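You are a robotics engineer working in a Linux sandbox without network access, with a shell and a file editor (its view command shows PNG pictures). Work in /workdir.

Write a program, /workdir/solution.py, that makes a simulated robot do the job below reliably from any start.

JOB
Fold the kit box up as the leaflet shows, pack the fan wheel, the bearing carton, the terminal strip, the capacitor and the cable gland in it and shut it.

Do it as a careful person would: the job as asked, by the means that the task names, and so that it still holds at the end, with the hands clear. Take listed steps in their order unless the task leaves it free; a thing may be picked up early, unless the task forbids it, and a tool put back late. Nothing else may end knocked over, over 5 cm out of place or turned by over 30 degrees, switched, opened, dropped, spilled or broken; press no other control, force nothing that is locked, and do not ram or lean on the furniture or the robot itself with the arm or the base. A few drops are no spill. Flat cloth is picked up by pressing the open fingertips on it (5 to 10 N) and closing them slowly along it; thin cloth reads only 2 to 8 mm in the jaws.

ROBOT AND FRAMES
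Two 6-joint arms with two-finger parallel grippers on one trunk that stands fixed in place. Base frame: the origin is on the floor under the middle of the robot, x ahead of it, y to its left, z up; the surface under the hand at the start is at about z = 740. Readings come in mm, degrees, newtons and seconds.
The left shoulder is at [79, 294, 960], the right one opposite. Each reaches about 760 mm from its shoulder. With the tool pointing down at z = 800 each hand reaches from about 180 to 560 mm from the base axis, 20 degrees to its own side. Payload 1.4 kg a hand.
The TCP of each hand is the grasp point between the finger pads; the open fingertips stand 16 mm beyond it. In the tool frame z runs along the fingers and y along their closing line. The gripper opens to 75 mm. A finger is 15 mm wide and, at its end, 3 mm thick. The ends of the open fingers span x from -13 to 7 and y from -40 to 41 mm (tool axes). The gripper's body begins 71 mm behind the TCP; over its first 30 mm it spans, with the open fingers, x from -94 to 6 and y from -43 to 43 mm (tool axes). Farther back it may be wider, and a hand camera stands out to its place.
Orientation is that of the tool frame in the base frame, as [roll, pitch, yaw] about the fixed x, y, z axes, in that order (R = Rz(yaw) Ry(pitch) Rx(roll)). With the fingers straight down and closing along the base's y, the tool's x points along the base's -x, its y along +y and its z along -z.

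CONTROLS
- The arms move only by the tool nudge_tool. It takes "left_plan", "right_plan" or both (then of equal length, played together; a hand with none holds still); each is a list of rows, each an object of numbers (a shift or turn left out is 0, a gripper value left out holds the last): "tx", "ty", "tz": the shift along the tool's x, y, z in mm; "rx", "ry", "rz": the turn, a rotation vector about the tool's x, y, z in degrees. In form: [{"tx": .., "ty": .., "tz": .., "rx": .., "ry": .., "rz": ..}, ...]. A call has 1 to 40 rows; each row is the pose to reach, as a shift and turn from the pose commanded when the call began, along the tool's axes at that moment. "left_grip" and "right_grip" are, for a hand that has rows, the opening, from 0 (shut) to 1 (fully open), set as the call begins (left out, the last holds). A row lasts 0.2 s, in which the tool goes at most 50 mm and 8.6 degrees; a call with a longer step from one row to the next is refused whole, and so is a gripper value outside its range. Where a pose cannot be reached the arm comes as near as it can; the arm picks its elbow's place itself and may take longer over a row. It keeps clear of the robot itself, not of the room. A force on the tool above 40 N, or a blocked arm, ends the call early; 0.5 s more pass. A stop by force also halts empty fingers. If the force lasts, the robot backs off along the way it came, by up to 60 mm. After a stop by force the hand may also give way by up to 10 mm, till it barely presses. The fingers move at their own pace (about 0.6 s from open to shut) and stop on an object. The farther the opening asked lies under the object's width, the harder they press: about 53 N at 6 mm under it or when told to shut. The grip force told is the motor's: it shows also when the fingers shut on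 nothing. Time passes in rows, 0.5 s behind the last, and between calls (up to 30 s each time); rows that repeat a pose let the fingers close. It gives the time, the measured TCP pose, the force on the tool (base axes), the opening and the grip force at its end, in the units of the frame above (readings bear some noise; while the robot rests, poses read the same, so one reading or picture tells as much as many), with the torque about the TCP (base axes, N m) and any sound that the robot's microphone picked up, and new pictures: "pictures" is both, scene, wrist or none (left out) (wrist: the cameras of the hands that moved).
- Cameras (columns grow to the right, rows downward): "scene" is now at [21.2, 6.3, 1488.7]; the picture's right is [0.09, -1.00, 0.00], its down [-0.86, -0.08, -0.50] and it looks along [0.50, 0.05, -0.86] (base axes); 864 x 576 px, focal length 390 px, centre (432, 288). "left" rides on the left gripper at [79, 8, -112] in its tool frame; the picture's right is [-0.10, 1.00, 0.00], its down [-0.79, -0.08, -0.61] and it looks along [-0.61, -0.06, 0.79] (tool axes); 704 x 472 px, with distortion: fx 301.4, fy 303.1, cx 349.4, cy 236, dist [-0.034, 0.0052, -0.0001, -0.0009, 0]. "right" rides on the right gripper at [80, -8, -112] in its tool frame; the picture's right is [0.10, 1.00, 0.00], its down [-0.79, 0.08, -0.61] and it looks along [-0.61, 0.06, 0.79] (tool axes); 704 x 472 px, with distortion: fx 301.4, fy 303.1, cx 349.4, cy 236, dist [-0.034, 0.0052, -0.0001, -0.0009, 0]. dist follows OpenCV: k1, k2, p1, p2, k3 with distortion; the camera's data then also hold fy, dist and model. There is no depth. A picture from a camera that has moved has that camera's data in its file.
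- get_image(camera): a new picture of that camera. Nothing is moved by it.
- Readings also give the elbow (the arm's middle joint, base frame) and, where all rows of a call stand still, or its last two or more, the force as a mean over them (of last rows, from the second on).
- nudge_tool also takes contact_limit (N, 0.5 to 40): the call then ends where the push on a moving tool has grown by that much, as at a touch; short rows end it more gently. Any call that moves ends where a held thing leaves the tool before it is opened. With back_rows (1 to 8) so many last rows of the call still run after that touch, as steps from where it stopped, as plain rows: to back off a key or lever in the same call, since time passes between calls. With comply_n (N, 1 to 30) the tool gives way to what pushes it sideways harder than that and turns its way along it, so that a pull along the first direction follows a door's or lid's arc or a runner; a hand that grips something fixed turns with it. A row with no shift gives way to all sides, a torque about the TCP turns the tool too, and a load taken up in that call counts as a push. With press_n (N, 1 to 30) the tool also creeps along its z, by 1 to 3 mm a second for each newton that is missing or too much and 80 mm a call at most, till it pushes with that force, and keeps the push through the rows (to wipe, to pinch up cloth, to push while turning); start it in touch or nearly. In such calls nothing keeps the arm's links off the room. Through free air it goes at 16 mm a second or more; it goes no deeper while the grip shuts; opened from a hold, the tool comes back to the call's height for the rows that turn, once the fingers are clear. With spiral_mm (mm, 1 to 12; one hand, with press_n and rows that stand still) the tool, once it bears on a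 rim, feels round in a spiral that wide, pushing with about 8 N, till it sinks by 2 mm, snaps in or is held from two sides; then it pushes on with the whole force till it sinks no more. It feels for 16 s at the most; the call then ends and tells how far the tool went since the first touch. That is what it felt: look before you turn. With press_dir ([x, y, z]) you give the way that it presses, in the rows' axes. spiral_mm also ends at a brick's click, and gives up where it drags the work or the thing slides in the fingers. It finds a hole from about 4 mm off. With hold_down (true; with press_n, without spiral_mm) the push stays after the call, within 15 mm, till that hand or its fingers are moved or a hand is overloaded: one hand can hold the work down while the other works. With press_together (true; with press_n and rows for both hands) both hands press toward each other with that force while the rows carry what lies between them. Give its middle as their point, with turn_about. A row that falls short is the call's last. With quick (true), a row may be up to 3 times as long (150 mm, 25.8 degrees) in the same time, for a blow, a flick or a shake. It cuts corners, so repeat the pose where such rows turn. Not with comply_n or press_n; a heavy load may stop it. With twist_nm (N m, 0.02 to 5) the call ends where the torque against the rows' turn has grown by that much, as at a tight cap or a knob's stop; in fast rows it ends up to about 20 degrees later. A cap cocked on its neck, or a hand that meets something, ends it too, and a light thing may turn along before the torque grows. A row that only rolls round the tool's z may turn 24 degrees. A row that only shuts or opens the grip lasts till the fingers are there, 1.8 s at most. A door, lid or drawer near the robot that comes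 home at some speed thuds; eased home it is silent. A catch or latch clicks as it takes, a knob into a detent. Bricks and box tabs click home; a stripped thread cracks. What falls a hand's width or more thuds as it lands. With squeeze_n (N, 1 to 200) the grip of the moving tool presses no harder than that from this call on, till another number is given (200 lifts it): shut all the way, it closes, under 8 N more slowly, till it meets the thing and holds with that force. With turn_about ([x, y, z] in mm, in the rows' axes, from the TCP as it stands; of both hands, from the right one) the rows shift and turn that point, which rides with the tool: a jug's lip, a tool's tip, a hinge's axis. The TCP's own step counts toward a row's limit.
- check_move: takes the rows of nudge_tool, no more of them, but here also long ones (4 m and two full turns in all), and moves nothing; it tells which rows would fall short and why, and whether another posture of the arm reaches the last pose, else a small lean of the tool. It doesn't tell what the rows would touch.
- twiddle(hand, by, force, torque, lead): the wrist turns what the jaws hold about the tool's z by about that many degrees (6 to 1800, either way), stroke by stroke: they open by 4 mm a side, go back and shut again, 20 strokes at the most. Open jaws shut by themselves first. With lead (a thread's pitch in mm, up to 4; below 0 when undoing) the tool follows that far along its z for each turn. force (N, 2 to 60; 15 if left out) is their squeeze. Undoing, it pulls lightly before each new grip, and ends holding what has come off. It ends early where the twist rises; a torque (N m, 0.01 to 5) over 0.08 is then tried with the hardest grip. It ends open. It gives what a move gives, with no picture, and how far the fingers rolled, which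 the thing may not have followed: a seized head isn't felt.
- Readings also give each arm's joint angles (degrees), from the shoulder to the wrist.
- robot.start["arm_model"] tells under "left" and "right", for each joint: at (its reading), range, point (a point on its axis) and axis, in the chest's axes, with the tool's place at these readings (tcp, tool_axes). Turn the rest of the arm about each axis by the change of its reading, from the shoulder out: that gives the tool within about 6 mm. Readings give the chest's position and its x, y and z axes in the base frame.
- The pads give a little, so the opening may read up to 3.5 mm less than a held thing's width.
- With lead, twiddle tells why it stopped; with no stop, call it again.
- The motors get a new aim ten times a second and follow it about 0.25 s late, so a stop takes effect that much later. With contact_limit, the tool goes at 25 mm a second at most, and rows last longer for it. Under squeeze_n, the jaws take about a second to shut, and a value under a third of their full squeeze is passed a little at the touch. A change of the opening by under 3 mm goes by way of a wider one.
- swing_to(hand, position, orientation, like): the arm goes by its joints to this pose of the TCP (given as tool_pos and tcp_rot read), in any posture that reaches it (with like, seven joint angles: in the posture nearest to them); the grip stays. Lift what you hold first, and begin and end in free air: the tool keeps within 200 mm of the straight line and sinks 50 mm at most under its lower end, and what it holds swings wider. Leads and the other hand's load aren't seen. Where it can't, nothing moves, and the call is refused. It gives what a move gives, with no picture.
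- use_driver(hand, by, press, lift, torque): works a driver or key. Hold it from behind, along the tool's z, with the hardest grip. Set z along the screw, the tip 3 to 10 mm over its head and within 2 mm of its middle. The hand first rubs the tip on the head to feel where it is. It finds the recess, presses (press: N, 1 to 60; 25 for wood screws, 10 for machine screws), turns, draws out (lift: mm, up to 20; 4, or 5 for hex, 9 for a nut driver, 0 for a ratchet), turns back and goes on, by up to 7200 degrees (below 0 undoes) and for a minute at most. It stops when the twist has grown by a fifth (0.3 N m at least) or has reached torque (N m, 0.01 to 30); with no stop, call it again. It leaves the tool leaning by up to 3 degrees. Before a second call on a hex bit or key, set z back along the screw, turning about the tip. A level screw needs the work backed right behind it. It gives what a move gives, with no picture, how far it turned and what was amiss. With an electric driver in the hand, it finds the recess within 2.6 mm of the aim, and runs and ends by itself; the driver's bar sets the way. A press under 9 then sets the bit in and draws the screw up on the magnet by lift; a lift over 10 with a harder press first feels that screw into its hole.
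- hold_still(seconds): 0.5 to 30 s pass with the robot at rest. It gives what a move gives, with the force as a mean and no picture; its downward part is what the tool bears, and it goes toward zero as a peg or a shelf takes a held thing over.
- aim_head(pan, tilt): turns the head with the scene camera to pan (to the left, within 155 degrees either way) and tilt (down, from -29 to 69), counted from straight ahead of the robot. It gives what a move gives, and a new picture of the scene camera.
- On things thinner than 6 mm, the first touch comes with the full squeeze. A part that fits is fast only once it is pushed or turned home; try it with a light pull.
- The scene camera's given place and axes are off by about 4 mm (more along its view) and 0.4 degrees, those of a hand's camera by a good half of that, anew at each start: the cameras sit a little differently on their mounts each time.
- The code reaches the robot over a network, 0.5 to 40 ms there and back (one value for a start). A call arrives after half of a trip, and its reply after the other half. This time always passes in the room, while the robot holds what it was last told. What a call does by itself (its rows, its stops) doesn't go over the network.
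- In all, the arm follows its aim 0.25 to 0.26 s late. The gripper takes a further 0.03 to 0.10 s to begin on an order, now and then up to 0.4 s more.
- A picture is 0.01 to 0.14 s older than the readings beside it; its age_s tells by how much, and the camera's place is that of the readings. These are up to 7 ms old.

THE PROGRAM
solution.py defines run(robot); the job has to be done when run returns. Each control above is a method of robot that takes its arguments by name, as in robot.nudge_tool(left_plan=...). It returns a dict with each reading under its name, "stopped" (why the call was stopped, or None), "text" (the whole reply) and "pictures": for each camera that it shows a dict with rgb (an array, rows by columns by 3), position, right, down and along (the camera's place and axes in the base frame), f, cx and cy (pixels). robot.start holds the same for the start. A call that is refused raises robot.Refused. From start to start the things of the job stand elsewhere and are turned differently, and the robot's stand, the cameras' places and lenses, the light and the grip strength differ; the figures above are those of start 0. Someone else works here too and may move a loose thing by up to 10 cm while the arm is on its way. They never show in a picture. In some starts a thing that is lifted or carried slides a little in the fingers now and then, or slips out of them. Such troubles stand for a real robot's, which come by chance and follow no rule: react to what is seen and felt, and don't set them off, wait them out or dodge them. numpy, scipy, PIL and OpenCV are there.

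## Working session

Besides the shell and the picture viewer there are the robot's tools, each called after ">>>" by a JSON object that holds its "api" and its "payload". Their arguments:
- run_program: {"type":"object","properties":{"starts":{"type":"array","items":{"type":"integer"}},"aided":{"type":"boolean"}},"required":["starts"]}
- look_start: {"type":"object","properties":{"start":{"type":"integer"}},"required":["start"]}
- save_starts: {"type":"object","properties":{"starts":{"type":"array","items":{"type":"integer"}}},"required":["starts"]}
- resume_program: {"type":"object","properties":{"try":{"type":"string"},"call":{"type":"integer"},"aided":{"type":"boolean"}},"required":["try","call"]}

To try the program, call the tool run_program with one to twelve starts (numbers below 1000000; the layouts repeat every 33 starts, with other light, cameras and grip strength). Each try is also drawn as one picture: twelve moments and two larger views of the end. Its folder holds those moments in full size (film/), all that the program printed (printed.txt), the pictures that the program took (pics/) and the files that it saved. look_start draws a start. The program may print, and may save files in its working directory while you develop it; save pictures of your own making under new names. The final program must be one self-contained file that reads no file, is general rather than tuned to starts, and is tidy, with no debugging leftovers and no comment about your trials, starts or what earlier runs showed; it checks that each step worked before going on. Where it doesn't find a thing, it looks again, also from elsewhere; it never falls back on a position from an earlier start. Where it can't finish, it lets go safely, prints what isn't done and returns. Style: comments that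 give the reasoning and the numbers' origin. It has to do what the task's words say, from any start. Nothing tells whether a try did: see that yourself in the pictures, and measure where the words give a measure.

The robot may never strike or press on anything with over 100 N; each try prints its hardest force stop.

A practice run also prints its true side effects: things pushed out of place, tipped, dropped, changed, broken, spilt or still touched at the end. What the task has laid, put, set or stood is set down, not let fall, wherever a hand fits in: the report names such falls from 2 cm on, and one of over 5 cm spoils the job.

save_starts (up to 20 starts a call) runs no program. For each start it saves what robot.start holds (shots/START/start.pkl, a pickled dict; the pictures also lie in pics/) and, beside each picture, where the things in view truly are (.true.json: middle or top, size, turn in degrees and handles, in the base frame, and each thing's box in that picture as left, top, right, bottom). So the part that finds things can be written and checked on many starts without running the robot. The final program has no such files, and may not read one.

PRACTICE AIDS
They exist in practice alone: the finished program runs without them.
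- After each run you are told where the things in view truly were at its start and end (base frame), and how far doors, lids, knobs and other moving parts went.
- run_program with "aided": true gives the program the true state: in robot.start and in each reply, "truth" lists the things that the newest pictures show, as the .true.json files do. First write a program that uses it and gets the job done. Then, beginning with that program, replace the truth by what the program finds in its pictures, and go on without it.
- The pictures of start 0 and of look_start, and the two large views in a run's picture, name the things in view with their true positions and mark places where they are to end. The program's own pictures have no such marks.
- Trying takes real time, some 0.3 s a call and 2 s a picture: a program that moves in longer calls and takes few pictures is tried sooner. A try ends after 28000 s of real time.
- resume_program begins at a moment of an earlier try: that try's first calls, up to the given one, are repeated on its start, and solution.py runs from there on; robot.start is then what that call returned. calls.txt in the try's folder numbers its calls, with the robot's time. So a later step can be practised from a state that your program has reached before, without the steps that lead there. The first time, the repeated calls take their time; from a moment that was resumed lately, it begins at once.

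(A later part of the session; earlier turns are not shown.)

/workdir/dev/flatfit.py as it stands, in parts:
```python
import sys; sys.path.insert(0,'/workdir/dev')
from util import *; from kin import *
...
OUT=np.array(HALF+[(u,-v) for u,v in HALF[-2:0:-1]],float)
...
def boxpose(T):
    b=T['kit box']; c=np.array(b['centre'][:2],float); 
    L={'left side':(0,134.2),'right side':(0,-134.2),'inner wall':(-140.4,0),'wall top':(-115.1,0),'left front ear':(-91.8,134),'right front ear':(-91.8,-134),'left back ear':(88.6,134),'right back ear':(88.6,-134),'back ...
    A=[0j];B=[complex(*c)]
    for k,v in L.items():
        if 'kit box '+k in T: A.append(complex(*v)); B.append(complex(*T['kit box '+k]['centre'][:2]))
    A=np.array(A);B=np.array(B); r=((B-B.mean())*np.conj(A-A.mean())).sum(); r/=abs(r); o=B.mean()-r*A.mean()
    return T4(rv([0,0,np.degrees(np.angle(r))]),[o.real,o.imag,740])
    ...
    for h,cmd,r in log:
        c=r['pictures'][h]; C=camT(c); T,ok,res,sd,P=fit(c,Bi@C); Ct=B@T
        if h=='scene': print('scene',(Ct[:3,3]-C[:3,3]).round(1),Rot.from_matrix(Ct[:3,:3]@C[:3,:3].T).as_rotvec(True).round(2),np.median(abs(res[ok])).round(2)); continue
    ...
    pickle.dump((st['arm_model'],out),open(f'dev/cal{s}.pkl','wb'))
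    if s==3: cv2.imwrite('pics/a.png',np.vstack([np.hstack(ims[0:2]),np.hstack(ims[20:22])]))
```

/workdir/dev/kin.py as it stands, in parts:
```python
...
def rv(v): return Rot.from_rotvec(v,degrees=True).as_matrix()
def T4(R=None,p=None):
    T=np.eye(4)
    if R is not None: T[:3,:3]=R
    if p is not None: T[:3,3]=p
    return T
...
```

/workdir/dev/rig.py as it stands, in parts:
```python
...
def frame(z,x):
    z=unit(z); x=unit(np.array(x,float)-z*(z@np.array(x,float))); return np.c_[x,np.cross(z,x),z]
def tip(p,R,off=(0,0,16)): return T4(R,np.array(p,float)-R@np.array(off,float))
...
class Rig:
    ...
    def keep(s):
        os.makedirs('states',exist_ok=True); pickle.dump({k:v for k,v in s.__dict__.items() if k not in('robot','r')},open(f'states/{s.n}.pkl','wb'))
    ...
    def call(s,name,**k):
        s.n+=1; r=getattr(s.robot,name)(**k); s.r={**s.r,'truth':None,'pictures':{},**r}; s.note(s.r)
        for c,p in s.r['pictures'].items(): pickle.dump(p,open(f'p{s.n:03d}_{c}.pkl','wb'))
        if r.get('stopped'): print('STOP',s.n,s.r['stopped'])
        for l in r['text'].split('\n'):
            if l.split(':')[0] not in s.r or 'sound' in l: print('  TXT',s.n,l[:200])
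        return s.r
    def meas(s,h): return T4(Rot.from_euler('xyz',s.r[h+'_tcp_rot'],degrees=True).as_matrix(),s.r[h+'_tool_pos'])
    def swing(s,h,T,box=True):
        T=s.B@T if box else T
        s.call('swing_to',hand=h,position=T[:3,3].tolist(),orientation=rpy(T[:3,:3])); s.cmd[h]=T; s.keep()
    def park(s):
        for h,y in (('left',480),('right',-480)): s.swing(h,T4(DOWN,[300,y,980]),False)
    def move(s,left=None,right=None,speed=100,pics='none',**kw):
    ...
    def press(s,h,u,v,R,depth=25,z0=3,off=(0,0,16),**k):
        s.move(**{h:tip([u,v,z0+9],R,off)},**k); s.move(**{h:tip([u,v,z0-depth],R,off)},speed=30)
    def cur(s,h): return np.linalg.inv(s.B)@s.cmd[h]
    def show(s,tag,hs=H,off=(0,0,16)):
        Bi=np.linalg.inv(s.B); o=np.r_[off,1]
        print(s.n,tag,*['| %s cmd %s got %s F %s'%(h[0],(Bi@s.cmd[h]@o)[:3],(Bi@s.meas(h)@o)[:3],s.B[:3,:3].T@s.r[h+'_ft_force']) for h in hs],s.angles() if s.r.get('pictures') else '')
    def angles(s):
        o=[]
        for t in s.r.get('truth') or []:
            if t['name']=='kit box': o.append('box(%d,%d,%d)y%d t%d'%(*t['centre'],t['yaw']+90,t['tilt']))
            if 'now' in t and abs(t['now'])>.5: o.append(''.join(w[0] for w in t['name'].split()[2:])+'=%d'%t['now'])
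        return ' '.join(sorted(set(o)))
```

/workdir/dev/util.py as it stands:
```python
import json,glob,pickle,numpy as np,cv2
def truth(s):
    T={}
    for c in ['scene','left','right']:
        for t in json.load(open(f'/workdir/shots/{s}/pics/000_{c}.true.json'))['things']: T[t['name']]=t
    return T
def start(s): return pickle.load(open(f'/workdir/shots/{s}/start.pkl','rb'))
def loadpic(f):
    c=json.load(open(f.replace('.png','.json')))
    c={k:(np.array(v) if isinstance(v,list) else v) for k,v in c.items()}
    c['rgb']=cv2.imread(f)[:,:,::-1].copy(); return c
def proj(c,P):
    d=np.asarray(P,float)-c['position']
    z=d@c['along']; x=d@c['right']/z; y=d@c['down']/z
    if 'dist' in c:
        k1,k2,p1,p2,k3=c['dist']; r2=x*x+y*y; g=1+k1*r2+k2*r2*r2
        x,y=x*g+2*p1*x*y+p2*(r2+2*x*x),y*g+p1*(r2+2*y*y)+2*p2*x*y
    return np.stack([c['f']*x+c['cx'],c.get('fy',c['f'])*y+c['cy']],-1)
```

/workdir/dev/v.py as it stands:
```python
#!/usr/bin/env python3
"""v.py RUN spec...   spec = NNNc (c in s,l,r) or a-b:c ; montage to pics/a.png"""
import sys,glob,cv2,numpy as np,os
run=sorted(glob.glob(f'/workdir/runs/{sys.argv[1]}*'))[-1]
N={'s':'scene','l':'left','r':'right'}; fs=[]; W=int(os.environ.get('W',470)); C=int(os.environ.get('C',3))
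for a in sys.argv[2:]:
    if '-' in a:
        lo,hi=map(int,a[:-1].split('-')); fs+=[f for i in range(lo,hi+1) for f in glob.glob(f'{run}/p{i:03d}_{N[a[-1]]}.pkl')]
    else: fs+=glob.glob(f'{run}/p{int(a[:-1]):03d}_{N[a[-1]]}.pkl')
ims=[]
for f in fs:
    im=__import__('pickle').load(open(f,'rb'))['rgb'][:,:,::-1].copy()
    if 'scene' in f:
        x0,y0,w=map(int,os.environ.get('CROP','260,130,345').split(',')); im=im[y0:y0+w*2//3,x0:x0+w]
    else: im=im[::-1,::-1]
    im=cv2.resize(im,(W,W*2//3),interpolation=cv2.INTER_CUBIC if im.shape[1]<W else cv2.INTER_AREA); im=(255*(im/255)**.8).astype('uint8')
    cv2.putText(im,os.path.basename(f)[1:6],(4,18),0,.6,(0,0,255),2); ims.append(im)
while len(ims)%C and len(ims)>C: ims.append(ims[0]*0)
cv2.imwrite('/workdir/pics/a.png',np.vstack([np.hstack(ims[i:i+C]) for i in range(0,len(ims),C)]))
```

View /workdir/start0/pics/000_scene.png

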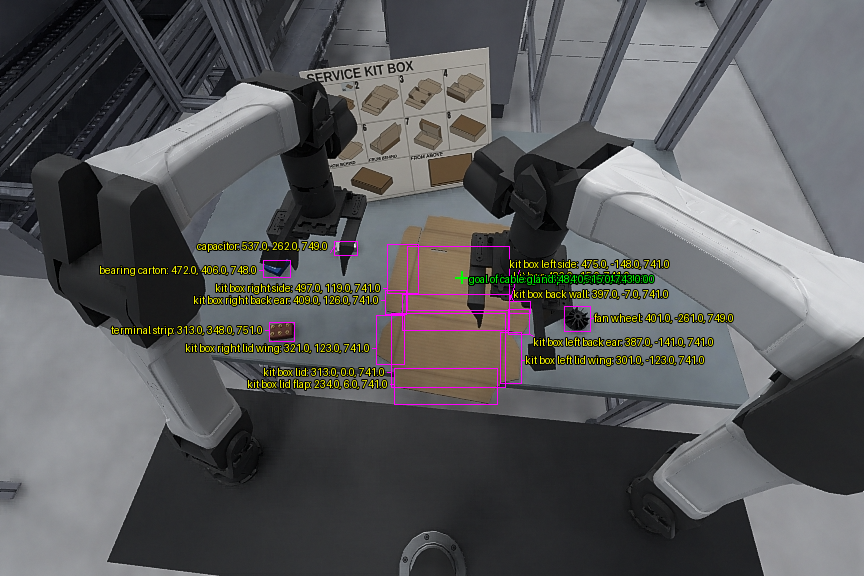

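```bash
cd /workdir; ls pics; ls runs/020_start3 runs/020_start3/states | head -80; python3 -c "
import json
print(json.dumps(json.load(open('shots/3/pics/000_scene.true.json')))[:5000])"; cat runs/022_start3/calls.txt | tail -5
```

```text
a.png
b.png
mont.png
runs/020_start3:
calls.txt
film.png
p054_right.pkl
p054_scene.pkl
p057_right.pkl
p057_scene.pkl
p058_right.pkl
p058_scene.pkl
p060_scene.pkl
p062_right.pkl
p062_scene.pkl
p064_scene.pkl
p067_right.pkl
p067_scene.pkl
p069_scene.pkl
p071_right.pkl
p071_scene.pkl
p074_right.pkl
p074_scene.pkl
p076_scene.pkl
printed.txt
solution.py
states

runs/020_start3/states:
106.6_0_0.pkl
108.1_0_0.pkl
109.7_0_0.pkl
112.4_0_0.pkl
114.4_0_0.pkl
115.9_0_0.pkl
117.4_0_0.pkl
119.0_0_0.pkl
120.3_0_0.pkl
54.pkl
55.pkl
56.pkl
57.pkl
58.pkl
59.pkl
60.pkl
61.pkl
62.pkl
63.pkl
64.pkl
66.1_0_0.pkl
66.pkl
67.1_0_0.pkl
67.pkl
68.0_0_0.pkl
68.pkl
69.3_0_0.pkl
69.pkl
70.5_0_0.pkl
70.pkl
71.pkl
72.pkl
73.pkl
74.5_0_0.pkl
74.pkl
77.2_0_0.pkl
79.5_0_0.pkl
80.8_0_0.pkl
82.3_0_0.pkl
84.2_0_0.pkl
{"time_s": 0.0, "things": [{"name": "kit box", "centre": [462.0, 6.0, 741.0], "size": [223.0, 133.0, 3.0], "yaw": -89.0, "tilt": 0, "foot_top_z": [740.0, 743.0], "box": [391, 315, 486, 365]}, {"name": "fan wheel", "centre": [411.0, -340.0, 749.0], "size": [50.0, 50.0, 18.0], "yaw": -49.0, "tilt": 0, "foot_top_z": [740.0, 758.0], "box": [574, 352, 599, 374]}, {"name": "kit box inside", "top": [463.0, 6.0, 743.0], "size": [196.0, 96.0], "yaw": -89.0}, {"name": "bearing carton", "centre": [491.0, 304.0, 748.0], "size": [40.0, 40.0, 17.0], "yaw": -169.0, "tilt": 0, "foot_top_z": [740.0, 757.0], "box": [314, 313, 332, 331]}, {"name": "terminal strip", "centre": [527.0, 231.0, 751.0], "size": [46.0, 30.0, 22.0], "yaw": -17.0, "tilt": 0, "foot_top_z": [740.0, 762.0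], "box": [344, 302, 363, 321]}, {"name": "capacitor", "centre": [379.0, 235.0, 749.0], "size": [51.0, 28.0, 18.0], "yaw": 110.0, "tilt": 0, "foot_top_z": [740.0, 758.0], "box": [329, 354, 353, 373]}, {"name": "cable gland", "centre": [660.0, -314.0, 751.0], "size": [27.0, 27.0, 23.0], "yaw": -69.0, "tilt": 0, "foot_top_z": [740.0, 763.0]}, {"name": "kit box right front ear", "centre": [372.0, -129.0, 741.0], "handles": [[350.0, -125.0, 741.0]], "moves": "turns", "axis": [-0.02, 1.0, 0.0], "pivot": [401.0, -130.0, 741.0], "now": -0.0, "shut_open": [90.0, 0.0], "box": [487, 364, 506, 389]}, {"name": "kit box inner wall", "centre": [321.0, 4.0, 741.0], "handles": [[307.0, 4.0, 741.0]], "moves": "turns", "axis": [-0.02, 1.0, 0.0], "pivot": [343.0, 4.0, 741.0], "now": -0.0, "shut_open": [90.0, 0.0], "box": [390, 383, 486, 406]}, {"name": "kit box wall top", "centre": [347.0, 4.0, 741.0], "moves": "turns", "axis": [-0.02, 1.0, 0.0], "pivot": [350.0, 4.0, 741.0], "now": -0.0, "shut_open": [90.0, 0.0], "box": [390, 380, 486, 386]}, {"name": "kit box front wall", "centre": [372.0, 5.0, 741.0], "moves": "turns", "axis": [-0.02, 1.0, 0.0], "pivot": [395.0, 5.0, 741.0], "now": -0.0, "shut_open": [90.0, 0.0], "box": [389, 362, 488, 384]}, {"name": "kit box right side", "centre": [464.0, -128.0, 741.0], "moves": "turns", "axis": [-1.0, -0.02, 0.0], "pivot": [464.0, -105.0, 741.0], "now": 0.0, "shut_open": [90.0, 0.0], "box": [486, 319, 505, 365]}, {"name": "kit box right back ear", "centre": [553.0, -126.0, 741.0], "handles": [[572.0, -122.0, 741.0]], "moves": "turns", "axis": [0.02, -1.0, 0.0], "pivot": [527.0, -127.0, 741.0], "now": 0.0, "shut_open": [90.0, 0.0]}, {"name": "kit box left front ear", "centre": [368.0, 139.0, 741.0], "handles": [[345.0, 129.0, 741.0]], "moves": "turns",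 "axis": [-0.02, 1.0, 0.0], "pivot": [396.0, 140.0, 741.0], "now": -0.0, "shut_open": [90.0, 0.0], "box": [371, 360, 390, 385]}, {"name": "kit box back wall", "centre": [551.0, 8.0, 741.0], "moves": "turns", "axis": [0.02, -1.0, 0.0], "pivot": [528.0, 7.0, 741.0], "now": -0.0, "shut_open": [90.0, 0.0], "box": [397, 301, 473, 317]}, {"name": "kit box left side", "centre": [459.0, 140.0, 741.0], "moves": "turns", "axis": [1.0, 0.02, 0.0], "pivot": [460.0, 118.0, 741.0], "now": 0.0, "shut_open": [90.0, 0.0], "box": [373, 315, 397, 361]}]}
93 193.2 s nudge_tool
94 223.7 s hold_still
95 254.2 s hold_still
96 256.6 s nudge_tool
97 260.1 s nudge_tool
```

```bash
cd /workdir; cat > dev/top.py <<'E'
import sys; sys.path.insert(0,'/workdir/dev')
from flatfit import *
ims=[]
S=[int(a) for a in sys.argv[1:]]
for s in S:
    c=start(s)['pictures']['scene']; k=5
    X,Y=np.meshgrid(np.arange(1000,50,-k),np.arange(650,-650,-k),indexing='ij')
    p=proj(c,np.stack([X,Y,0*X+740],-1)).astype('float32')
    im=cv2.remap(c['rgb'][:,:,::-1].copy(),p[...,0],p[...,1],1); im=(255*(im/255)**.7).astype('uint8')
    B=boxpose(truth(s)); P=OUT@B[:2,:2].T+B[:2,3]
    f=lambda P:np.round(np.c_[(650-P[:,1])/k,(1000-P[:,0])/k]).astype(np.int32)
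    cv2.polylines(im,[f(P)],True,(0,255,0),1)
    cv2.polylines(im,[f(OUT+[400,0])],True,(0,0,255),1)
    for n in ('fan wheel','bearing carton','terminal strip','capacitor','cable gland'):
        if n in truth(s): cv2.circle(im,tuple(f(np.array([truth(s)[n]['centre']]))[0]),5,(255,0,0),1)
    cv2.putText(im,str(s),(3,14),0,.5,(0,255,255),2); ims.append(im)
while len(ims)%6: ims.append(ims[0]*0)
cv2.imwrite('pics/a.png',np.vstack([np.hstack(ims[i:i+6]) for i in range(0,len(ims),6)]))
E
python3 dev/top.py $(seq 0 32)
```

```text
(no output)
```

View /workdir/pics/a.png

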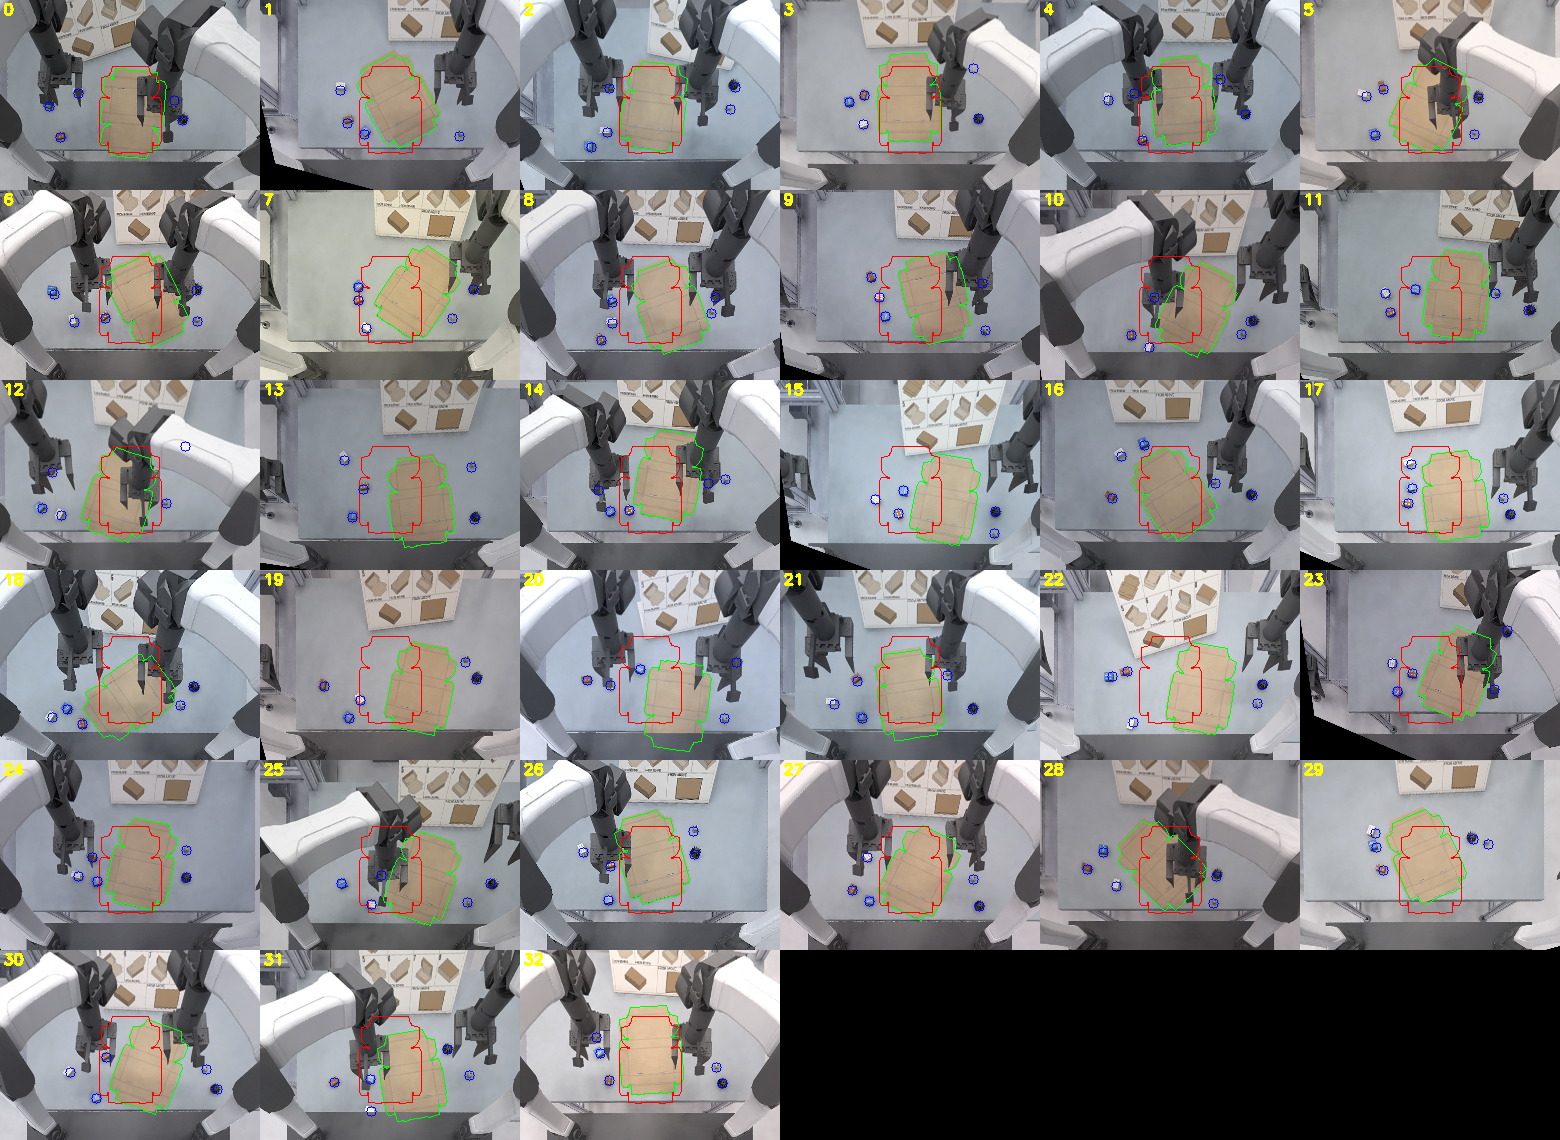

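```bash
cd /workdir; cat > /tmp/pl.py <<'E'
import sys; sys.path.insert(0,'/workdir/dev')
from flatfit import *
A=[];b=[]
for s in range(33):
    c=start(s)['pictures']['scene']
    X,Y=np.meshgrid(np.arange(100,320,1.),np.arange(-150,150,5.),indexing='ij')
    p=proj(c,np.stack([X,Y,0*X+740],-1)).astype('float32')
    im=np.median(cv2.remap(c['rgb'].mean(-1).astype('float32'),p[...,0],p[...,1],1),1)
    d=np.median(im[:40]); k=np.argmax(im>d*1.35+5); print(s,c['position'].round(),100+k, end=' | ')
    A.append((c['position'][0],c['position'][2],100+k))
A=np.array(A)
for h in range(0,200,20):
    x=A[:,0]+(A[:,2]-A[:,0])*(A[:,1]-740-h)/(A[:,1]-740); print(h,np.median(x).round(),np.median(abs(x-np.median(x))).round(1))
m=start(3)['arm_model']['right']; print(np.array(m['point']).round())
E
python3 /tmp/pl.py
```

```text
0 [  21.    6. 1489.] 195 | 1 [  23.  -18. 1492.] 205 | 2 [  19.   -5. 1486.] 195 | 3 [  30.    4. 1498.] 183 | 4 [  20.   -8. 1488.] 192 | 5 [  22.    4. 1490.] 194 | 6 [  24.    4. 1492.] 198 | 7 [   9.  -12. 1479.] 196 | 8 [  19.    8. 1487.] 194 | 9 [  16.  -20. 1487.] 188 | 10 [  11.  -13. 1481.] 192 | 11 [  20.  -11. 1488.] 187 | 12 [  22.    9. 1490.] 191 | 13 [  26.  -11. 1495.] 199 | 14 [  20.   -5. 1488.] 188 | 15 [  19.  -24. 1490.] 185 | 16 [ 2.200e+01 -1.000e+00  1.489e+03] 194 | 17 [  13.  -25. 1485.] 189 | 18 [  16.    6. 1484.] 191 | 19 [  17.  -10. 1486.] 195 | 20 [  16.   -0. 1484.] 187 | 21 [  19.    0. 1486.] 194 | 22 [  13.  -10. 1482.] 181 | 23 [  21.  -29. 1494.] 184 | 24 [  22.   -3. 1489.] 188 | 25 [  16.   -9. 1484.] 186 | 26 [  21.    4. 1489.] 192 | 27 [  14.  -10. 1483.] 204 | 28 [ 1.400e+01 -1.000e+00  1.482e+03] 198 | 29 [  16.   17. 1485.] 193 | 30 [  18.  -15. 1484.] 196 | 31 [  14.   -5. 1482.] 192 | 32 [ 2.100e+01 -1.000e+00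  1.489e+03] 188 | 0 192.0 4.0
20 187.0 3.8
40 183.0 3.6
60 178.0 3.4
80 174.0 3.5
100 169.0 3.3
120 164.0 3.2
140 160.0 2.9
160 155.0 2.8
180 150.0 2.5
[[  60. -300.  -41.]
 [  77. -289.    0.]
 [  77. -289.    0.]
 [ 145. -247.  252.]
 [ 358. -114.  231.]
 [ 391.  -93.  157.]
 [ 358. -113.  122.]]
```

```bash
cd /workdir; cat >> dev/rig.py <<'E'
    def look(s,tag=''):
        s.call('get_image',camera='scene'); b=s.T['kit box']; s.B=T4(rv([0,0,b['yaw']+90]),b['centre'][:2]+[740]); print(s.n,tag,s.angles()); s.keep()
    def wait(s,t): s.call('hold_still',seconds=t); s.keep()
    def got(s,h,off=(0,0,16)): return (np.linalg.inv(s.B)@s.meas(h)@np.r_[off,1])[:3]
    def up(s,h,dz=70,**k):
        T=s.cur(h).copy(); T[:3,3]=(np.linalg.inv(s.B)@s.meas(h))[:3,3]; T2=T.copy(); T2[2,3]+=dz; s.move(**{h:[T,T2]},**k)
sind=lambda a:np.sin(np.radians(a)); cosd=lambda a:np.cos(np.radians(a))
SG={'left':1,'right':-1}; OTHER={'left':'right','right':'left'}
def FA(sg,tilt=0): return frame([0,-sg*sind(tilt),-cosd(tilt)],[-1,0,0])
def FB(sg,lean=25,tilt=0): return rv([0,tilt,0])@frame([0,-sg*sind(lean),-cosd(lean)],[0,sg,0])
E
cat > dev/steps.py <<'E'
from rig import *
def hold(g,h,u,v,depth=45,grip=.8):
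    R=FB(SG[h]); g.move(**{h:tip([u,v,80],R),h+'_grip':grip}); g.press(h,u,v,R,depth)
def side(g,h):
    sg=SG[h]; o=OTHER[h]; hold(g,o,0,-sg*20)
    def go(pts,speed=40,**k): g.move(**{h:[tip([0,sg*v,z],FA(sg,t)) for v,z,t in pts]},speed=speed,**k)
    go([(175,80,0),(175,15,0)],150,**{h+'_grip':0}); go([(175,-4,0),(102,-4,0)]); g.show('preload',[h])
    go([(102,28,0),(92,28,0),(88,34,0)],30,pics='scene'); g.show('lift',[h])
    go([(175,30,0),(172,15,35)],100); go([(172,1,35)]); g.look('rest')
    go([(140,2,35),(120,15,30)],pics='scene'); g.show('scoop',[h])
    go([(105,28,20),(90,33,14)],pics='scene'); g.show('90',[h])
    go([(70,28,14),(62,15,14),(65,0,14),(70,-12,14)],60,pics='scene'); g.show('over',[h]); g.wait(15)
    go([(80,25,14),(105,40,14),(135,45,14),(135,80,0)],100); g.look('side')
def ear(g,h,e,top=150,t=5):
    sg=SG[h]
    def P(a,z=25,r=33):
        d=np.array([e*cosd(a),-sg*sind(a),0]); lean=20
        return tip(np.array([e*63.2,sg*111.5,z])+r*d,frame(d*sind(lean)-[0,0,cosd(lean)],-d))
    a0=-5
    g.swing(h,P(a0,85)); g.move(**{h:P(a0),h+'_grip':.5},speed=60); g.show('at',[h]); g.move(**{h:[P(a0)],h+'_grip':0},pics='both'); g.show('shut',[h])
    g.move(**{h:[P(a) for a in np.linspace(a0,top,20)[1:]]},pics='both'); g.show('over',[h]); g.wait(t)
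    g.move(**{h:[P(a) for a in np.linspace(top,85,9)[1:]]}); g.move(**{h:P(85),h+'_grip':.3}); g.move(**{h:P(85,85)}); g.look('ear')
E
cat > solution.py <<'E'
import sys; sys.path.insert(0,'/workdir/dev')
from steps import *
def run(robot):
    g=Rig(robot); g.park(); g.look('start'); B=g.B.copy()
    h='right'; g.swing(h,tip([0,0,60],FB(-1))); g.press(h,0,0,FB(-1),15); g.show('press',[h])
    g.move(right=tip([-65,-6,-12],FB(-1)),speed=40,pics='scene'); g.show('slid',[h]); g.up(h); g.swing(h,tip([0,-175,100],FA(-1))); g.look()
    g.swing('left',tip([0,60,100],FB(1)))
    side(g,'right'); g.up('left'); hold(g,'left',0,60,25)
    ear(g,'right',-1); ear(g,'right',1)
E
```

```text
(no output)
```

>>> {"api": "run_program", "payload": {"starts": [3], "aided": true}}

```text
start 3: the program crashed; ended at 58 s after 31 calls; force stops 0; side effects: kit box is still touched; picture: runs/023_start3/film.png
truly, at the start (base frame, mm): kit box middle [462.0, 6.0, 741.0], turned -89.0 degrees; fan wheel middle [411.0, -340.0, 749.0], turned -49.0 degrees; kit box inside top [463.0, 6.0, 743.0], turned -89.0 degrees; bearing carton middle [491.0, 304.0, 748.0], turned -169.0 degrees; terminal strip middle [527.0, 231.0, 751.0], turned -17.0 degrees; capacitor middle [379.0, 235.0, 749.0], turned 110.0 degrees; cable gland middle [660.0, -314.0, 751.0], turned -69.0 degrees; kit box right front ear middle [372.0, -129.0, 741.0], turned to -0.0 degrees (shut 90.0, open 0.0); kit box inner wall middle [321.0, 4.0, 741.0], turned to -0.0 degrees (shut 90.0, open 0.0); kit box wall top middle [347.0, 4.0, 741.0], turned to -0.0 degrees (shut 90.0, open 0.0); kit box front wall middle [372.0, 5.0, 741.0], turned to -0.0 degrees (shut 90.0, open 0.0); kit box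 right side middle [464.0, -128.0, 741.0], turned to 0.0 degrees (shut 90.0, open 0.0); kit box right back ear middle [553.0, -126.0, 741.0], turned to 0.0 degrees (shut 90.0, open 0.0); kit box left front ear middle [368.0, 139.0, 741.0], turned to -0.0 degrees (shut 90.0, open 0.0); kit box back wall middle [551.0, 8.0, 741.0], turned to -0.0 degrees (shut 90.0, open 0.0); kit box left side middle [459.0, 140.0, 741.0], turned to 0.0 degrees (shut 90.0, open 0.0)
truly, at the end (base frame, mm): kit box middle [434.0, 8.0, 741.0], turned -89.0 degrees; fan wheel middle [411.0, -340.0, 749.0], turned -49.0 degrees; kit box inside top [435.0, 8.0, 743.0], turned -89.0 degrees; bearing carton middle [491.0, 304.0, 748.0], turned -169.0 degrees; terminal strip middle [527.0, 231.0, 751.0], turned -17.0 degrees; capacitor middle [379.0, 235.0, 749.0], turned 110.0 degrees; cable gland middle [660.0, -314.0, 751.0], turned -69.0 degrees; kit box left side middle [432.0, 142.0, 742.0], turned to 0.1 degrees (shut 90.0, open 0.0); kit box right side middle [435.0, -105.0, 764.0], turned to 87.1 degrees (shut 90.0, open 0.0); kit box left back ear middle [521.0, 143.0, 742.0], turned to 0.2 degrees (shut 90.0, open 0.0); kit box back wall middle [523.0, 9.0, 742.0], turned to 0.1 degrees (shut 90.0, open 0.0); kit box front wall middle [344.0, 7.0, 742.0], turned to 0.0 degrees (shut 90.0, open 0.0); kit box right back ear middle [523.0, -109.0, 764.0], turned to -12.5 degrees (shut 90.0, open 0.0); kit box left front ear middle [340.0, 141.0, 742.0], turned to 0.0 degrees (shut 90.0, open 0.0); kit box right front ear middle [344.0, -112.0, 764.0], turned to -12.5 degrees (shut 90.0, open 0.0); kit box wall top middle [319.0, 6.0, 742.0], turned to -0.0 degrees (shut 90.0,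 open 0.0)
truly, parts that move: kit box right front ear turns from 90 (shut) to 0 (open) degrees: -0 at the start, -27.9 to -0 on the way, -12.5 at the end; kit box inner wall turns from 90 (shut) to 0 (open) degrees: -0 at the start, -0 to -0 on the way, -0 at the end; kit box wall top turns from 90 (shut) to 0 (open) degrees: -0 at the start, -0 to -0 on the way, -0 at the end; kit box front wall turns from 90 (shut) to 0 (open) degrees: -0 at the start, -0 to -0 on the way, 0 at the end; kit box right side turns from 90 (shut) to 0 (open) degrees: 0 at the start, 0 to 146.6 on the way, 87.1 at the end; kit box right back ear turns from 90 (shut) to 0 (open) degrees: 0 at the start, -27.9 to 0.1 on the way, -12.5 at the end; kit box left front ear turns from 90 (shut) to 0 (open) degrees: -0 at the start, -0 to -0 on the way, 0 at the end; kit box back wall turns from 90 (shut) to 0 (open) degrees: -0 at the start, -0 to 0.1 on the way, 0.1 at the end
3 start box(462,6,741)y1 t0
6 press | r cmd [ -0.   0. -12.] got [0.9 2.  6.3] F [-1.5 -1.8  6.8] 
7 slid | r cmd [-65.  -6. -12.] got [-34.1   8.2  10.8] F [ 2.  -0.   3.1] box(435,10,742)y0 t0
10  box(433,9,741)y1 t0
16 preload | r cmd [  -0. -102.   -4.] got [  -0.1 -153.1    0.6] F [ -0.6 -10.7   0.8] 
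17 lift | r cmd [ -0. -88.  34.] got [   0.1 -141.1   32.4] F [ 2.3 -8.1  1. ] box(433,8,741)y1 t0 rs=43
20 rest box(433,8,741)y1 t0 rs=17
21 scoop | r cmd [  -0. -120.   15.] got [   1.  -148.1    4.8] F [-0.4 -7.6  0.9] box(433,8,741)y1 t0 rs=19
22 90 | r cmd [ -0. -90.  33.] got [   0.9 -114.    35.8] F [-1.3 -3.9 -1.8] box(433,8,741)y1 t0 rs=85
23 over | r cmd [ -0. -70. -12.] got [  0.7 -84.5  20.4] F [-1.3 -3.8  9.8] box(433,8,741)y1 t0 rbe=-14 rfe=-14 rs=141
26 side box(434,8,741)y1 t0 rbe=-12 rfe=-12 rs=87
Traceback (most recent call last):
  File "solution.py", line 9, in run
    ear(g,'right',-1); ear(g,'right',1)
    ~~~^^^^^^^^^^^^^^
  File "/workdir/dev/steps.py", line 20, in ear
    g.swing(h,P(a0,85)); g.move(**{h:P(a0),h+'_grip':.5},speed=60); g.show('at',[h]); g.move(**{h:[P(a0)],h+'_grip':0},pics='both'); g.show('shut',[h])
    ~~~~~~~^^^^^^^^^^^^
  File "/workdir/dev/rig.py", line 40, in swing
    s.call('swing_to',hand=h,position=T[:3,3].tolist(),orientation=rpy(T[:3,:3])); s.cmd[h]=T; s.keep()
    ~~~~~~^^^^^^^^^^^^^^^^^^^^^^^^^^^^^^^^^^^^^^^^^^^^^^^^^^^^^^^^^^^^^^^^^^^^^^^
  File "/workdir/dev/rig.py", line 31, in call
    s.n+=1; r=getattr(s.robot,name)(**k); s.r={**s.r,'truth':None,'pictures':{},**r}; s.note(s.r)
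              ~~~~~~~~~~~~~~~~~~~~~^^^^^
Refused: it found no way there; nothing moved
```

```bash
cd /workdir; python3 - <<'E'
s=open('dev/steps.py').read()
s=s[:s.index('def ear')]+'''
def servo(g,h,T,n=2,gain=1,**k):
    for i in range(n):
        C=g.cur(h).copy(); C[:3,3]+=gain*(T[:3,3]-(np.linalg.inv(g.B)@g.meas(h))[:3,3]); g.move(**{h:C},speed=40,**(k if i==n-1 else {}))
def yawclip(g,h,p,x,lim=100):
    P=(g.B@np.r_[p,1])[:2]; x=g.B[:2,:2]@np.array(x)[:2]
    d=np.degrees(np.arctan2(SG[h]*300-P[1],60-P[0])); a=(np.degrees(np.arctan2(x[1],x[0]))-d+180)%360-180
    a=d+np.clip(a,-lim,lim); return np.r_[g.B[:2,:2].T@[cosd(a),sind(a)],0]
def ear(g,h,e,top=145,t=5):
    sg=SG[h]
    def P(a,z=22,r=32):
        d=np.array([e*cosd(a),-sg*sind(a),0]); lean=20; p=np.array([e*63.2,sg*111.5,z])+r*d
        x=yawclip(g,h,p,-d)
        return tip(p,frame(-x*sind(lean)-[0,0,cosd(lean)],x))
    a0=-60
    g.swing(h,P(a0,85)); g.move(**{h:P(a0),h+'_grip':0},speed=60); g.show('at',[h])
    g.move(**{h:[P(a) for a in np.linspace(a0,top,20)[1:]]},pics='scene'); g.show('over',[h]); servo(g,h,P(top),1,pics='both'); g.show('over',[h]); g.wait(t)
    g.move(**{h:[P(a) for a in np.linspace(top,45,9)[1:]]+[P(45,85)]}); g.look('ear')
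'''
open('dev/steps.py','w').write(s)
E
cat > solution.py <<'E'
import sys; sys.path.insert(0,'/workdir/dev')
from steps import *
def run(robot):
    g=Rig(robot,('023',30))
    ear(g,'right',-1); ear(g,'right',1)
    g.up('left'); g.swing('left',tip([0,175,100],FA(1))); g.swing('right',tip([0,-60,100],FB(-1)))
    side(g,'left'); g.up('right'); hold(g,'right',0,-60,25)
    ear(g,'left',-1); ear(g,'left',1)
E
tail -6 runs/023_start3/calls.txt
```

```text
25 52.0 s nudge_tool
26 52.0 s get_image
27 54.0 s nudge_tool
28 55.1 s nudge_tool
29 56.4 s nudge_tool
30 58.1 s nudge_tool
```

>>> {"api": "resume_program", "payload": {"try": "023_start3", "call": 30, "aided": true}}

```text
start 3: the program ran to its end; ended at 186 s after 52 calls; force stops 0; side effects: kit box is still touched; picture: runs/024_start3/film.png
truly, at the start (base frame, mm): kit box middle [462.0, 6.0, 741.0], turned -89.0 degrees; fan wheel middle [411.0, -340.0, 749.0], turned -49.0 degrees; kit box inside top [463.0, 6.0, 743.0], turned -89.0 degrees; bearing carton middle [491.0, 304.0, 748.0], turned -169.0 degrees; terminal strip middle [527.0, 231.0, 751.0], turned -17.0 degrees; capacitor middle [379.0, 235.0, 749.0], turned 110.0 degrees; cable gland middle [660.0, -314.0, 751.0], turned -69.0 degrees; kit box right front ear middle [372.0, -129.0, 741.0], turned to -0.0 degrees (shut 90.0, open 0.0); kit box inner wall middle [321.0, 4.0, 741.0], turned to -0.0 degrees (shut 90.0, open 0.0); kit box wall top middle [347.0, 4.0, 741.0], turned to -0.0 degrees (shut 90.0, open 0.0); kit box front wall middle [372.0, 5.0, 741.0], turned to -0.0 degrees (shut 90.0, open 0.0); kit box right side middle [464.0, -128.0, 741.0], turned to 0.0 degrees (shut 90.0, open 0.0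); kit box right back ear middle [553.0, -126.0, 741.0], turned to 0.0 degrees (shut 90.0, open 0.0); kit box left front ear middle [368.0, 139.0, 741.0], turned to -0.0 degrees (shut 90.0, open 0.0); kit box back wall middle [551.0, 8.0, 741.0], turned to -0.0 degrees (shut 90.0, open 0.0); kit box left side middle [459.0, 140.0, 741.0], turned to 0.0 degrees (shut 90.0, open 0.0)
truly, at the end (base frame, mm): kit box middle [437.0, 9.0, 741.0], turned -90.0 degrees; fan wheel middle [411.0, -340.0, 749.0], turned -49.0 degrees; kit box inside top [438.0, 9.0, 743.0], turned -90.0 degrees; bearing carton middle [491.0, 304.0, 748.0], turned -169.0 degrees; terminal strip middle [527.0, 231.0, 751.0], turned -17.0 degrees; capacitor middle [325.0, 315.0, 749.0], turned 119.0 degrees; cable gland middle [660.0, -314.0, 751.0], turned -69.0 degrees; kit box right side middle [437.0, -107.0, 764.0], turned to 76.9 degrees (shut 90.0, open 0.0); kit box right back ear middle [500.0, -82.0, 769.0], turned to 90.2 degrees (shut 90.0, open 0.0); kit box left back ear middle [500.0, 100.0, 768.0], turned to 88.4 degrees (shut 90.0, open 0.0); kit box right front ear middle [346.0, -112.0, 762.0], turned to -9.4 degrees (shut 90.0, open 0.0); kit box left side middle [436.0, 125.0, 764.0], turned to 79.5 degrees (shut 90.0, open 0.0); kit box back wall middle [526.0, 10.0, 741.0], turned to 0.1 degrees (shut 90.0, open 0.0); kit box front wall middle [347.0, 9.0, 742.0], turned to 0.0 degrees (shut 90.0, open 0.0); kit box wall top middle [322.0, 9.0, 742.0], turned to -0.0 degrees (shut 90.0, open 0.0); kit box left lid wing middle [612.0, 134.0, 742.0], turned to 0.0 degrees (shut 90.0, open 0.0)
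truly, parts that move: kit box right front ear turns from 90 (shut) to 0 (open) degrees: -0 at the start, -27.9 to -0 on the way, -9.4 at the end; kit box inner wall turns from 90 (shut) to 0 (open) degrees: -0 at the start, -0 to -0 on the way, -0 at the end; kit box wall top turns from 90 (shut) to 0 (open) degrees: -0 at the start, -0 to -0 on the way, -0 at the end; kit box front wall turns from 90 (shut) to 0 (open) degrees: -0 at the start, -0 to -0 on the way, 0 at the end; kit box right side turns from 90 (shut) to 0 (open) degrees: 0 at the start, 0 to 146.6 on the way, 76.9 at the end; kit box right back ear turns from 90 (shut) to 0 (open) degrees: 0 at the start, -27.9 to 154.5 on the way, 90.2 at the end; kit box left front ear turns from 90 (shut) to 0 (open) degrees: -0 at the start, -28 to -0 on the way, -9.7 at the end; kit box back wall turns from 90 (shut) to 0 (open) degrees: -0 at the start, -0 to 0.1 on the way, 0.1 at the end
32 at | r cmd [ -79.2 -139.2   22. ] got [ -78.5 -138.4   23. ] F [-0.  -0.3 -0.2] 
34 over | r cmd [-37.  -93.1  22. ] got [ -87.4 -134.8   23. ] F [-0.1 -0.4 -0.1] box(434,8,741)y1 t0 rfe=-9 rs=87
35 over | r cmd [  9.6 -60.   21. ] got [ -82.9 -191.2   18.7] F [ 0.6  0.1 -0.1] box(434,8,741)y1 t0 rfe=-9 rs=87
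38 ear box(434,7,741)y1 t0 rfe=-9 rs=87
40 at | r cmd [  79.2 -139.2   22. ] got [  80.6 -138.1   25.9] F [ 0.2 -0.4  0.1] 
41 over | r cmd [ 37.  -93.1  22. ] got [ 49.8 -87.4  25.8] F [3.2 1.7 1.9] box(434,7,741)y1 t0 rbe=131 rfe=-9 rs=83
42 over | r cmd [ 24.8 -98.6  18.1] got [ 41.  -91.9  23.9] F [3.  0.8 2.7] box(434,7,741)y0 t0 rbe=154 rs=80
45 ear box(434,7,741)y0 t0 rbe=90 rs=76
53 preload | l cmd [  0. 102.  -4.] got [ -0.  152.8  -0.2] F [-1.  10.2  2.5] 
54 lift | l cmd [ 0. 88. 34.] got [-6.3 90.3 30.9] F [-0.6  0.  -0.5] box(435,8,741)y0 t0 ls=6 rbe=90 rfe=-9 rs=76
57 rest box(435,8,741)y0 t0 ls=6 rbe=90 rfe=-9 rs=76
58 scoop | l cmd [  0. 120.  15.] got [  1.9 152.6   1.4] F [0.1 7.8 0.8] box(435,8,741)y0 t0 ls=4 rbe=90 rfe=-9 rs=76
59 90 | l cmd [ 0. 90. 33.] got [  1.9 139.2  30.6] F [0.9 9.4 4.2] box(435,8,741)y0 t0 ls=46 rbe=90 rfe=-9 rs=76
60 over | l cmd [  0.  70. -12.] got [ 1.6 84.8 19.2] F [-2.4  5.4 14.6] box(435,8,741)y0 t0 lbe=-15 lfe=-15 ls=142 rbe=90 rfe=-9 rs=76
63 side box(436,8,741)y0 t0 lbe=-13 lfe=-13 ls=87 rbe=90 rfe=-9 rs=76
69 at | l cmd [-79.2 139.2  22. ] got [-78.5 137.4  23.7] F [-0.8  1.1 -0.3] 
71 over | l cmd [-37.   93.1  22. ] got [-89.  135.7  22.5] F [ 0.2  0.1 -0.4] box(436,9,741)y0 t0 lbe=-13 lfe=-8 ls=88 rbe=90 rfe=-9 rs=76
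72 over | l cmd [10.9 59.2 21.5] got [-82.8 192.3  20.1] F [ 0.9 -0.5  0. ] box(436,9,741)y0 t0 lbe=-13 lfe=-9 ls=87 rbe=90 rfe=-9 rs=76
75 ear box(436,9,741)y0 t0 lbe=-13 lfe=-9 ls=87 rbe=90 rfe=-9 rs=76
77 at | l cmd [ 79.2 139.2  22. ] got [ 79.8 138.3  25.3] F [ 0.  -1.2  0.3] 
78 over | l cmd [37.  93.1 22. ] got [47.5 86.7 24.2] F [ 3.7 -0.9  0. ] box(437,9,741)y0 t0 lbe=129 lfe=-9 ls=86 rbe=90 rfe=-9 rs=76
79 over | l cmd [27.1 99.3 19.7] got [40.4 93.3 23.7] F [2.  0.1 0.9] box(437,9,741)y0 t0 lbe=151 ls=83 rbe=90 rfe=-9 rs=76
82 ear box(437,9,741)y0 t0 lbe=88 ls=79 rbe=90 rfe=-9 rs=76
```

```bash
cd /workdir; python3 - <<'E'
s=open('dev/steps.py').read()
s=s.replace("x=yawclip(g,h,p,-d)","b=max(a,10); x=yawclip(g,h,p,[-e*cosd(b),sg*sind(b)])")
s+='''
def upright(g,h,t=10):
    sg=SG[h]
    def go(pts,speed=40,**k): g.move(**{h:[tip([0,sg*v,z],FA(sg,t)) for v,z,t in pts]},speed=speed,**k)
    g.swing(h,tip([0,sg*140,85],FA(sg,10))); go([(140,32,10)],100); go([(95,32,10)],pics='scene'); g.show('upright',[h]); g.wait(t)
    go([(140,32,10),(140,85,10)],100); g.look('upright')
'''
open('dev/steps.py','w').write(s)
E
cat > solution.py <<'E'
import sys; sys.path.insert(0,'/workdir/dev')
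from steps import *
def run(robot):
    g=Rig(robot,('024',82))
    ear(g,'left',-1,130); upright(g,'left')
    g.up('right'); g.swing('right',tip([0,-175,100],FA(-1))); g.swing('left',tip([0,60,100],FB(1))); hold(g,'left',0,60,25)
    ear(g,'right',-1,130); upright(g,'right')
E
tail -2 runs/024_start3/calls.txt; W=700 C=2 python3 dev/v.py 024 42r 79l 42s 82s
```

```text
81 185.6 s nudge_tool
82 185.6 s get_image
```

>>> {"api": "resume_program", "payload": {"try": "024_start3", "call": 82, "aided": true}}

```text
start 3: the program ran to its end; ended at 267 s after 32 calls; force stops 0; side effects: kit box is still touched; picture: runs/025_start3/film.png
truly, at the start (base frame, mm): kit box middle [462.0, 6.0, 741.0], turned -89.0 degrees; fan wheel middle [411.0, -340.0, 749.0], turned -49.0 degrees; kit box inside top [463.0, 6.0, 743.0], turned -89.0 degrees; bearing carton middle [491.0, 304.0, 748.0], turned -169.0 degrees; terminal strip middle [527.0, 231.0, 751.0], turned -17.0 degrees; capacitor middle [379.0, 235.0, 749.0], turned 110.0 degrees; cable gland middle [660.0, -314.0, 751.0], turned -69.0 degrees; kit box right front ear middle [372.0, -129.0, 741.0], turned to -0.0 degrees (shut 90.0, open 0.0); kit box inner wall middle [321.0, 4.0, 741.0], turned to -0.0 degrees (shut 90.0, open 0.0); kit box wall top middle [347.0, 4.0, 741.0], turned to -0.0 degrees (shut 90.0, open 0.0); kit box front wall middle [372.0, 5.0, 741.0], turned to -0.0 degrees (shut 90.0, open 0.0); kit box right side middle [464.0, -128.0, 741.0], turned to 0.0 degrees (shut 90.0, open 0.0); kit box right back ear middle [553.0, -126.0, 741.0], turned to 0.0 degrees (shut 90.0, open 0.0); kit box left front ear middle [368.0, 139.0, 741.0], turned to -0.0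 degrees (shut 90.0, open 0.0); kit box back wall middle [551.0, 8.0, 741.0], turned to -0.0 degrees (shut 90.0, open 0.0); kit box left side middle [459.0, 140.0, 741.0], turned to 0.0 degrees (shut 90.0, open 0.0)
truly, at the end (base frame, mm): kit box middle [454.0, 8.0, 741.0], turned -88.0 degrees; fan wheel middle [411.0, -340.0, 749.0], turned -49.0 degrees; kit box inside top [456.0, 8.0, 743.0], turned -88.0 degrees; bearing carton middle [491.0, 304.0, 748.0], turned -169.0 degrees; terminal strip middle [527.0, 231.0, 751.0], turned -17.0 degrees; capacitor middle [325.0, 315.0, 749.0], turned 119.0 degrees; cable gland middle [660.0, -314.0, 751.0], turned -69.0 degrees; kit box left side middle [450.0, 121.0, 764.0], turned to 86.9 degrees (shut 90.0, open 0.0); kit box left back ear middle [516.0, 98.0, 765.0], turned to 87.0 degrees (shut 90.0, open 0.0); kit box left front ear middle [380.0, 91.0, 765.0], turned to 72.9 degrees (shut 90.0, open 0.0); kit box right side middle [459.0, -104.0, 764.0], turned to 87.7 degrees (shut 90.0, open 0.0); kit box back wall middle [544.0, 12.0, 741.0], turned to 0.0 degrees (shut 90.0, open 0.0); kit box right back ear middle [521.0, -76.0, 765.0], turned to 90.0 degrees (shut 90.0, open 0.0); kit box front wall middle [365.0, 5.0, 741.0], turned to 0.0 degrees (shut 90.0, open 0.0); kit box right front ear middle [385.0, -80.0, 765.0], turned to 71.4 degrees (shut 90.0, open 0.0); kit box wall top middle [339.0, 4.0, 742.0], turned to 0.0 degrees (shut 90.0, open 0.0)
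truly, parts that move: kit box right front ear turns from 90 (shut) to 0 (open) degrees: -0 at the start, -12.5 to 123.8 on the way, 71.4 at the end; kit box inner wall turns from 90 (shut) to 0 (open) degrees: -0 at the start, -0 to -0 on the way, -0 at the end; kit box wall top turns from 90 (shut) to 0 (open) degrees: -0 at the start, -0 to -0 on the way, 0 at the end; kit box front wall turns from 90 (shut) to 0 (open) degrees: -0 at the start, -0 to -0 on the way, 0 at the end; kit box right side turns from 90 (shut) to 0 (open) degrees: 0 at the start, 0 to 92.2 on the way, 87.7 at the end; kit box right back ear turns from 90 (shut) to 0 (open) degrees: 0 at the start, -12.5 to 154.5 on the way, 90 at the end; kit box left front ear turns from 90 (shut) to 0 (open) degrees: -0 at the start, -26 to 126 on the way, 72.9 at the end; kit box back wall turns from 90 (shut) to 0 (open) degrees: -0 at the start, -0 to 0.1 on the way, 0 at the end
84 at | l cmd [-79.2 139.2  22. ] got [-78.3 138.6  24.1] F [-0.9 -1.1  1.2] 
85 over | l cmd [-42.6  87.   22. ] got [-52.4  85.8  22.2] F [-0.4 -2.3  0.6] box(440,10,741)y-1 t0 lbe=87 lfe=123 ls=92 rbe=90 rfe=-9 rs=77
86 over | l cmd [-33.4  88.2  21.7] got [-45.5  87.9  22.1] F [-2.5 -0.4  2.2] box(443,10,741)y-2 t0 lbe=87 lfe=126 ls=90 rbe=90 rfe=-9 rs=77
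89 ear box(443,10,741)y-2 t0 lfe=73 ls=87 rbe=90 rfe=-9 rs=77
92 upright | l cmd [-0. 95. 32.] got [  1.5 109.2  34.4] F [-0.6  3.   1.9] box(443,10,741)y-2 t0 lbe=87 lfe=73 ls=92 rbe=90 rfe=-9 rs=77
95 upright box(443,10,741)y-2 t0 lbe=87 lfe=73 ls=87 rbe=90 rfe=-9 rs=77
103 at | r cmd [ -79.2 -139.2   22. ] got [ -78.1 -138.9   24. ] F [-0.1  0.2  0. ] 
104 over | r cmd [-42.6 -87.   22. ] got [-56.6 -82.4  21.6] F [-2.1  1.6  3. ] box(454,9,741)y2 t0 lbe=87 lfe=73 ls=86 rfe=94 rs=92
105 over | r cmd [-29.5 -91.3  22.3] got [-37.1 -88.3  22.8] F [-1.  -0.2  0.6] box(454,8,741)y2 t0 lbe=87 lfe=73 ls=86 rbe=90 rfe=122 rs=89
108 ear box(454,8,741)y2 t0 lbe=87 lfe=72 ls=86 rbe=90 rfe=71 rs=87
111 upright | r cmd [ -0. -95.  32.] got [   0.8 -109.1   34. ] F [-1.4 -3.4  0.1] box(454,8,741)y2 t0 lbe=87 lfe=72 ls=86 rbe=90 rfe=71 rs=92
114 upright box(454,8,741)y2 t0 lbe=87 lfe=72 ls=86 rbe=90 rfe=71 rs=87
```

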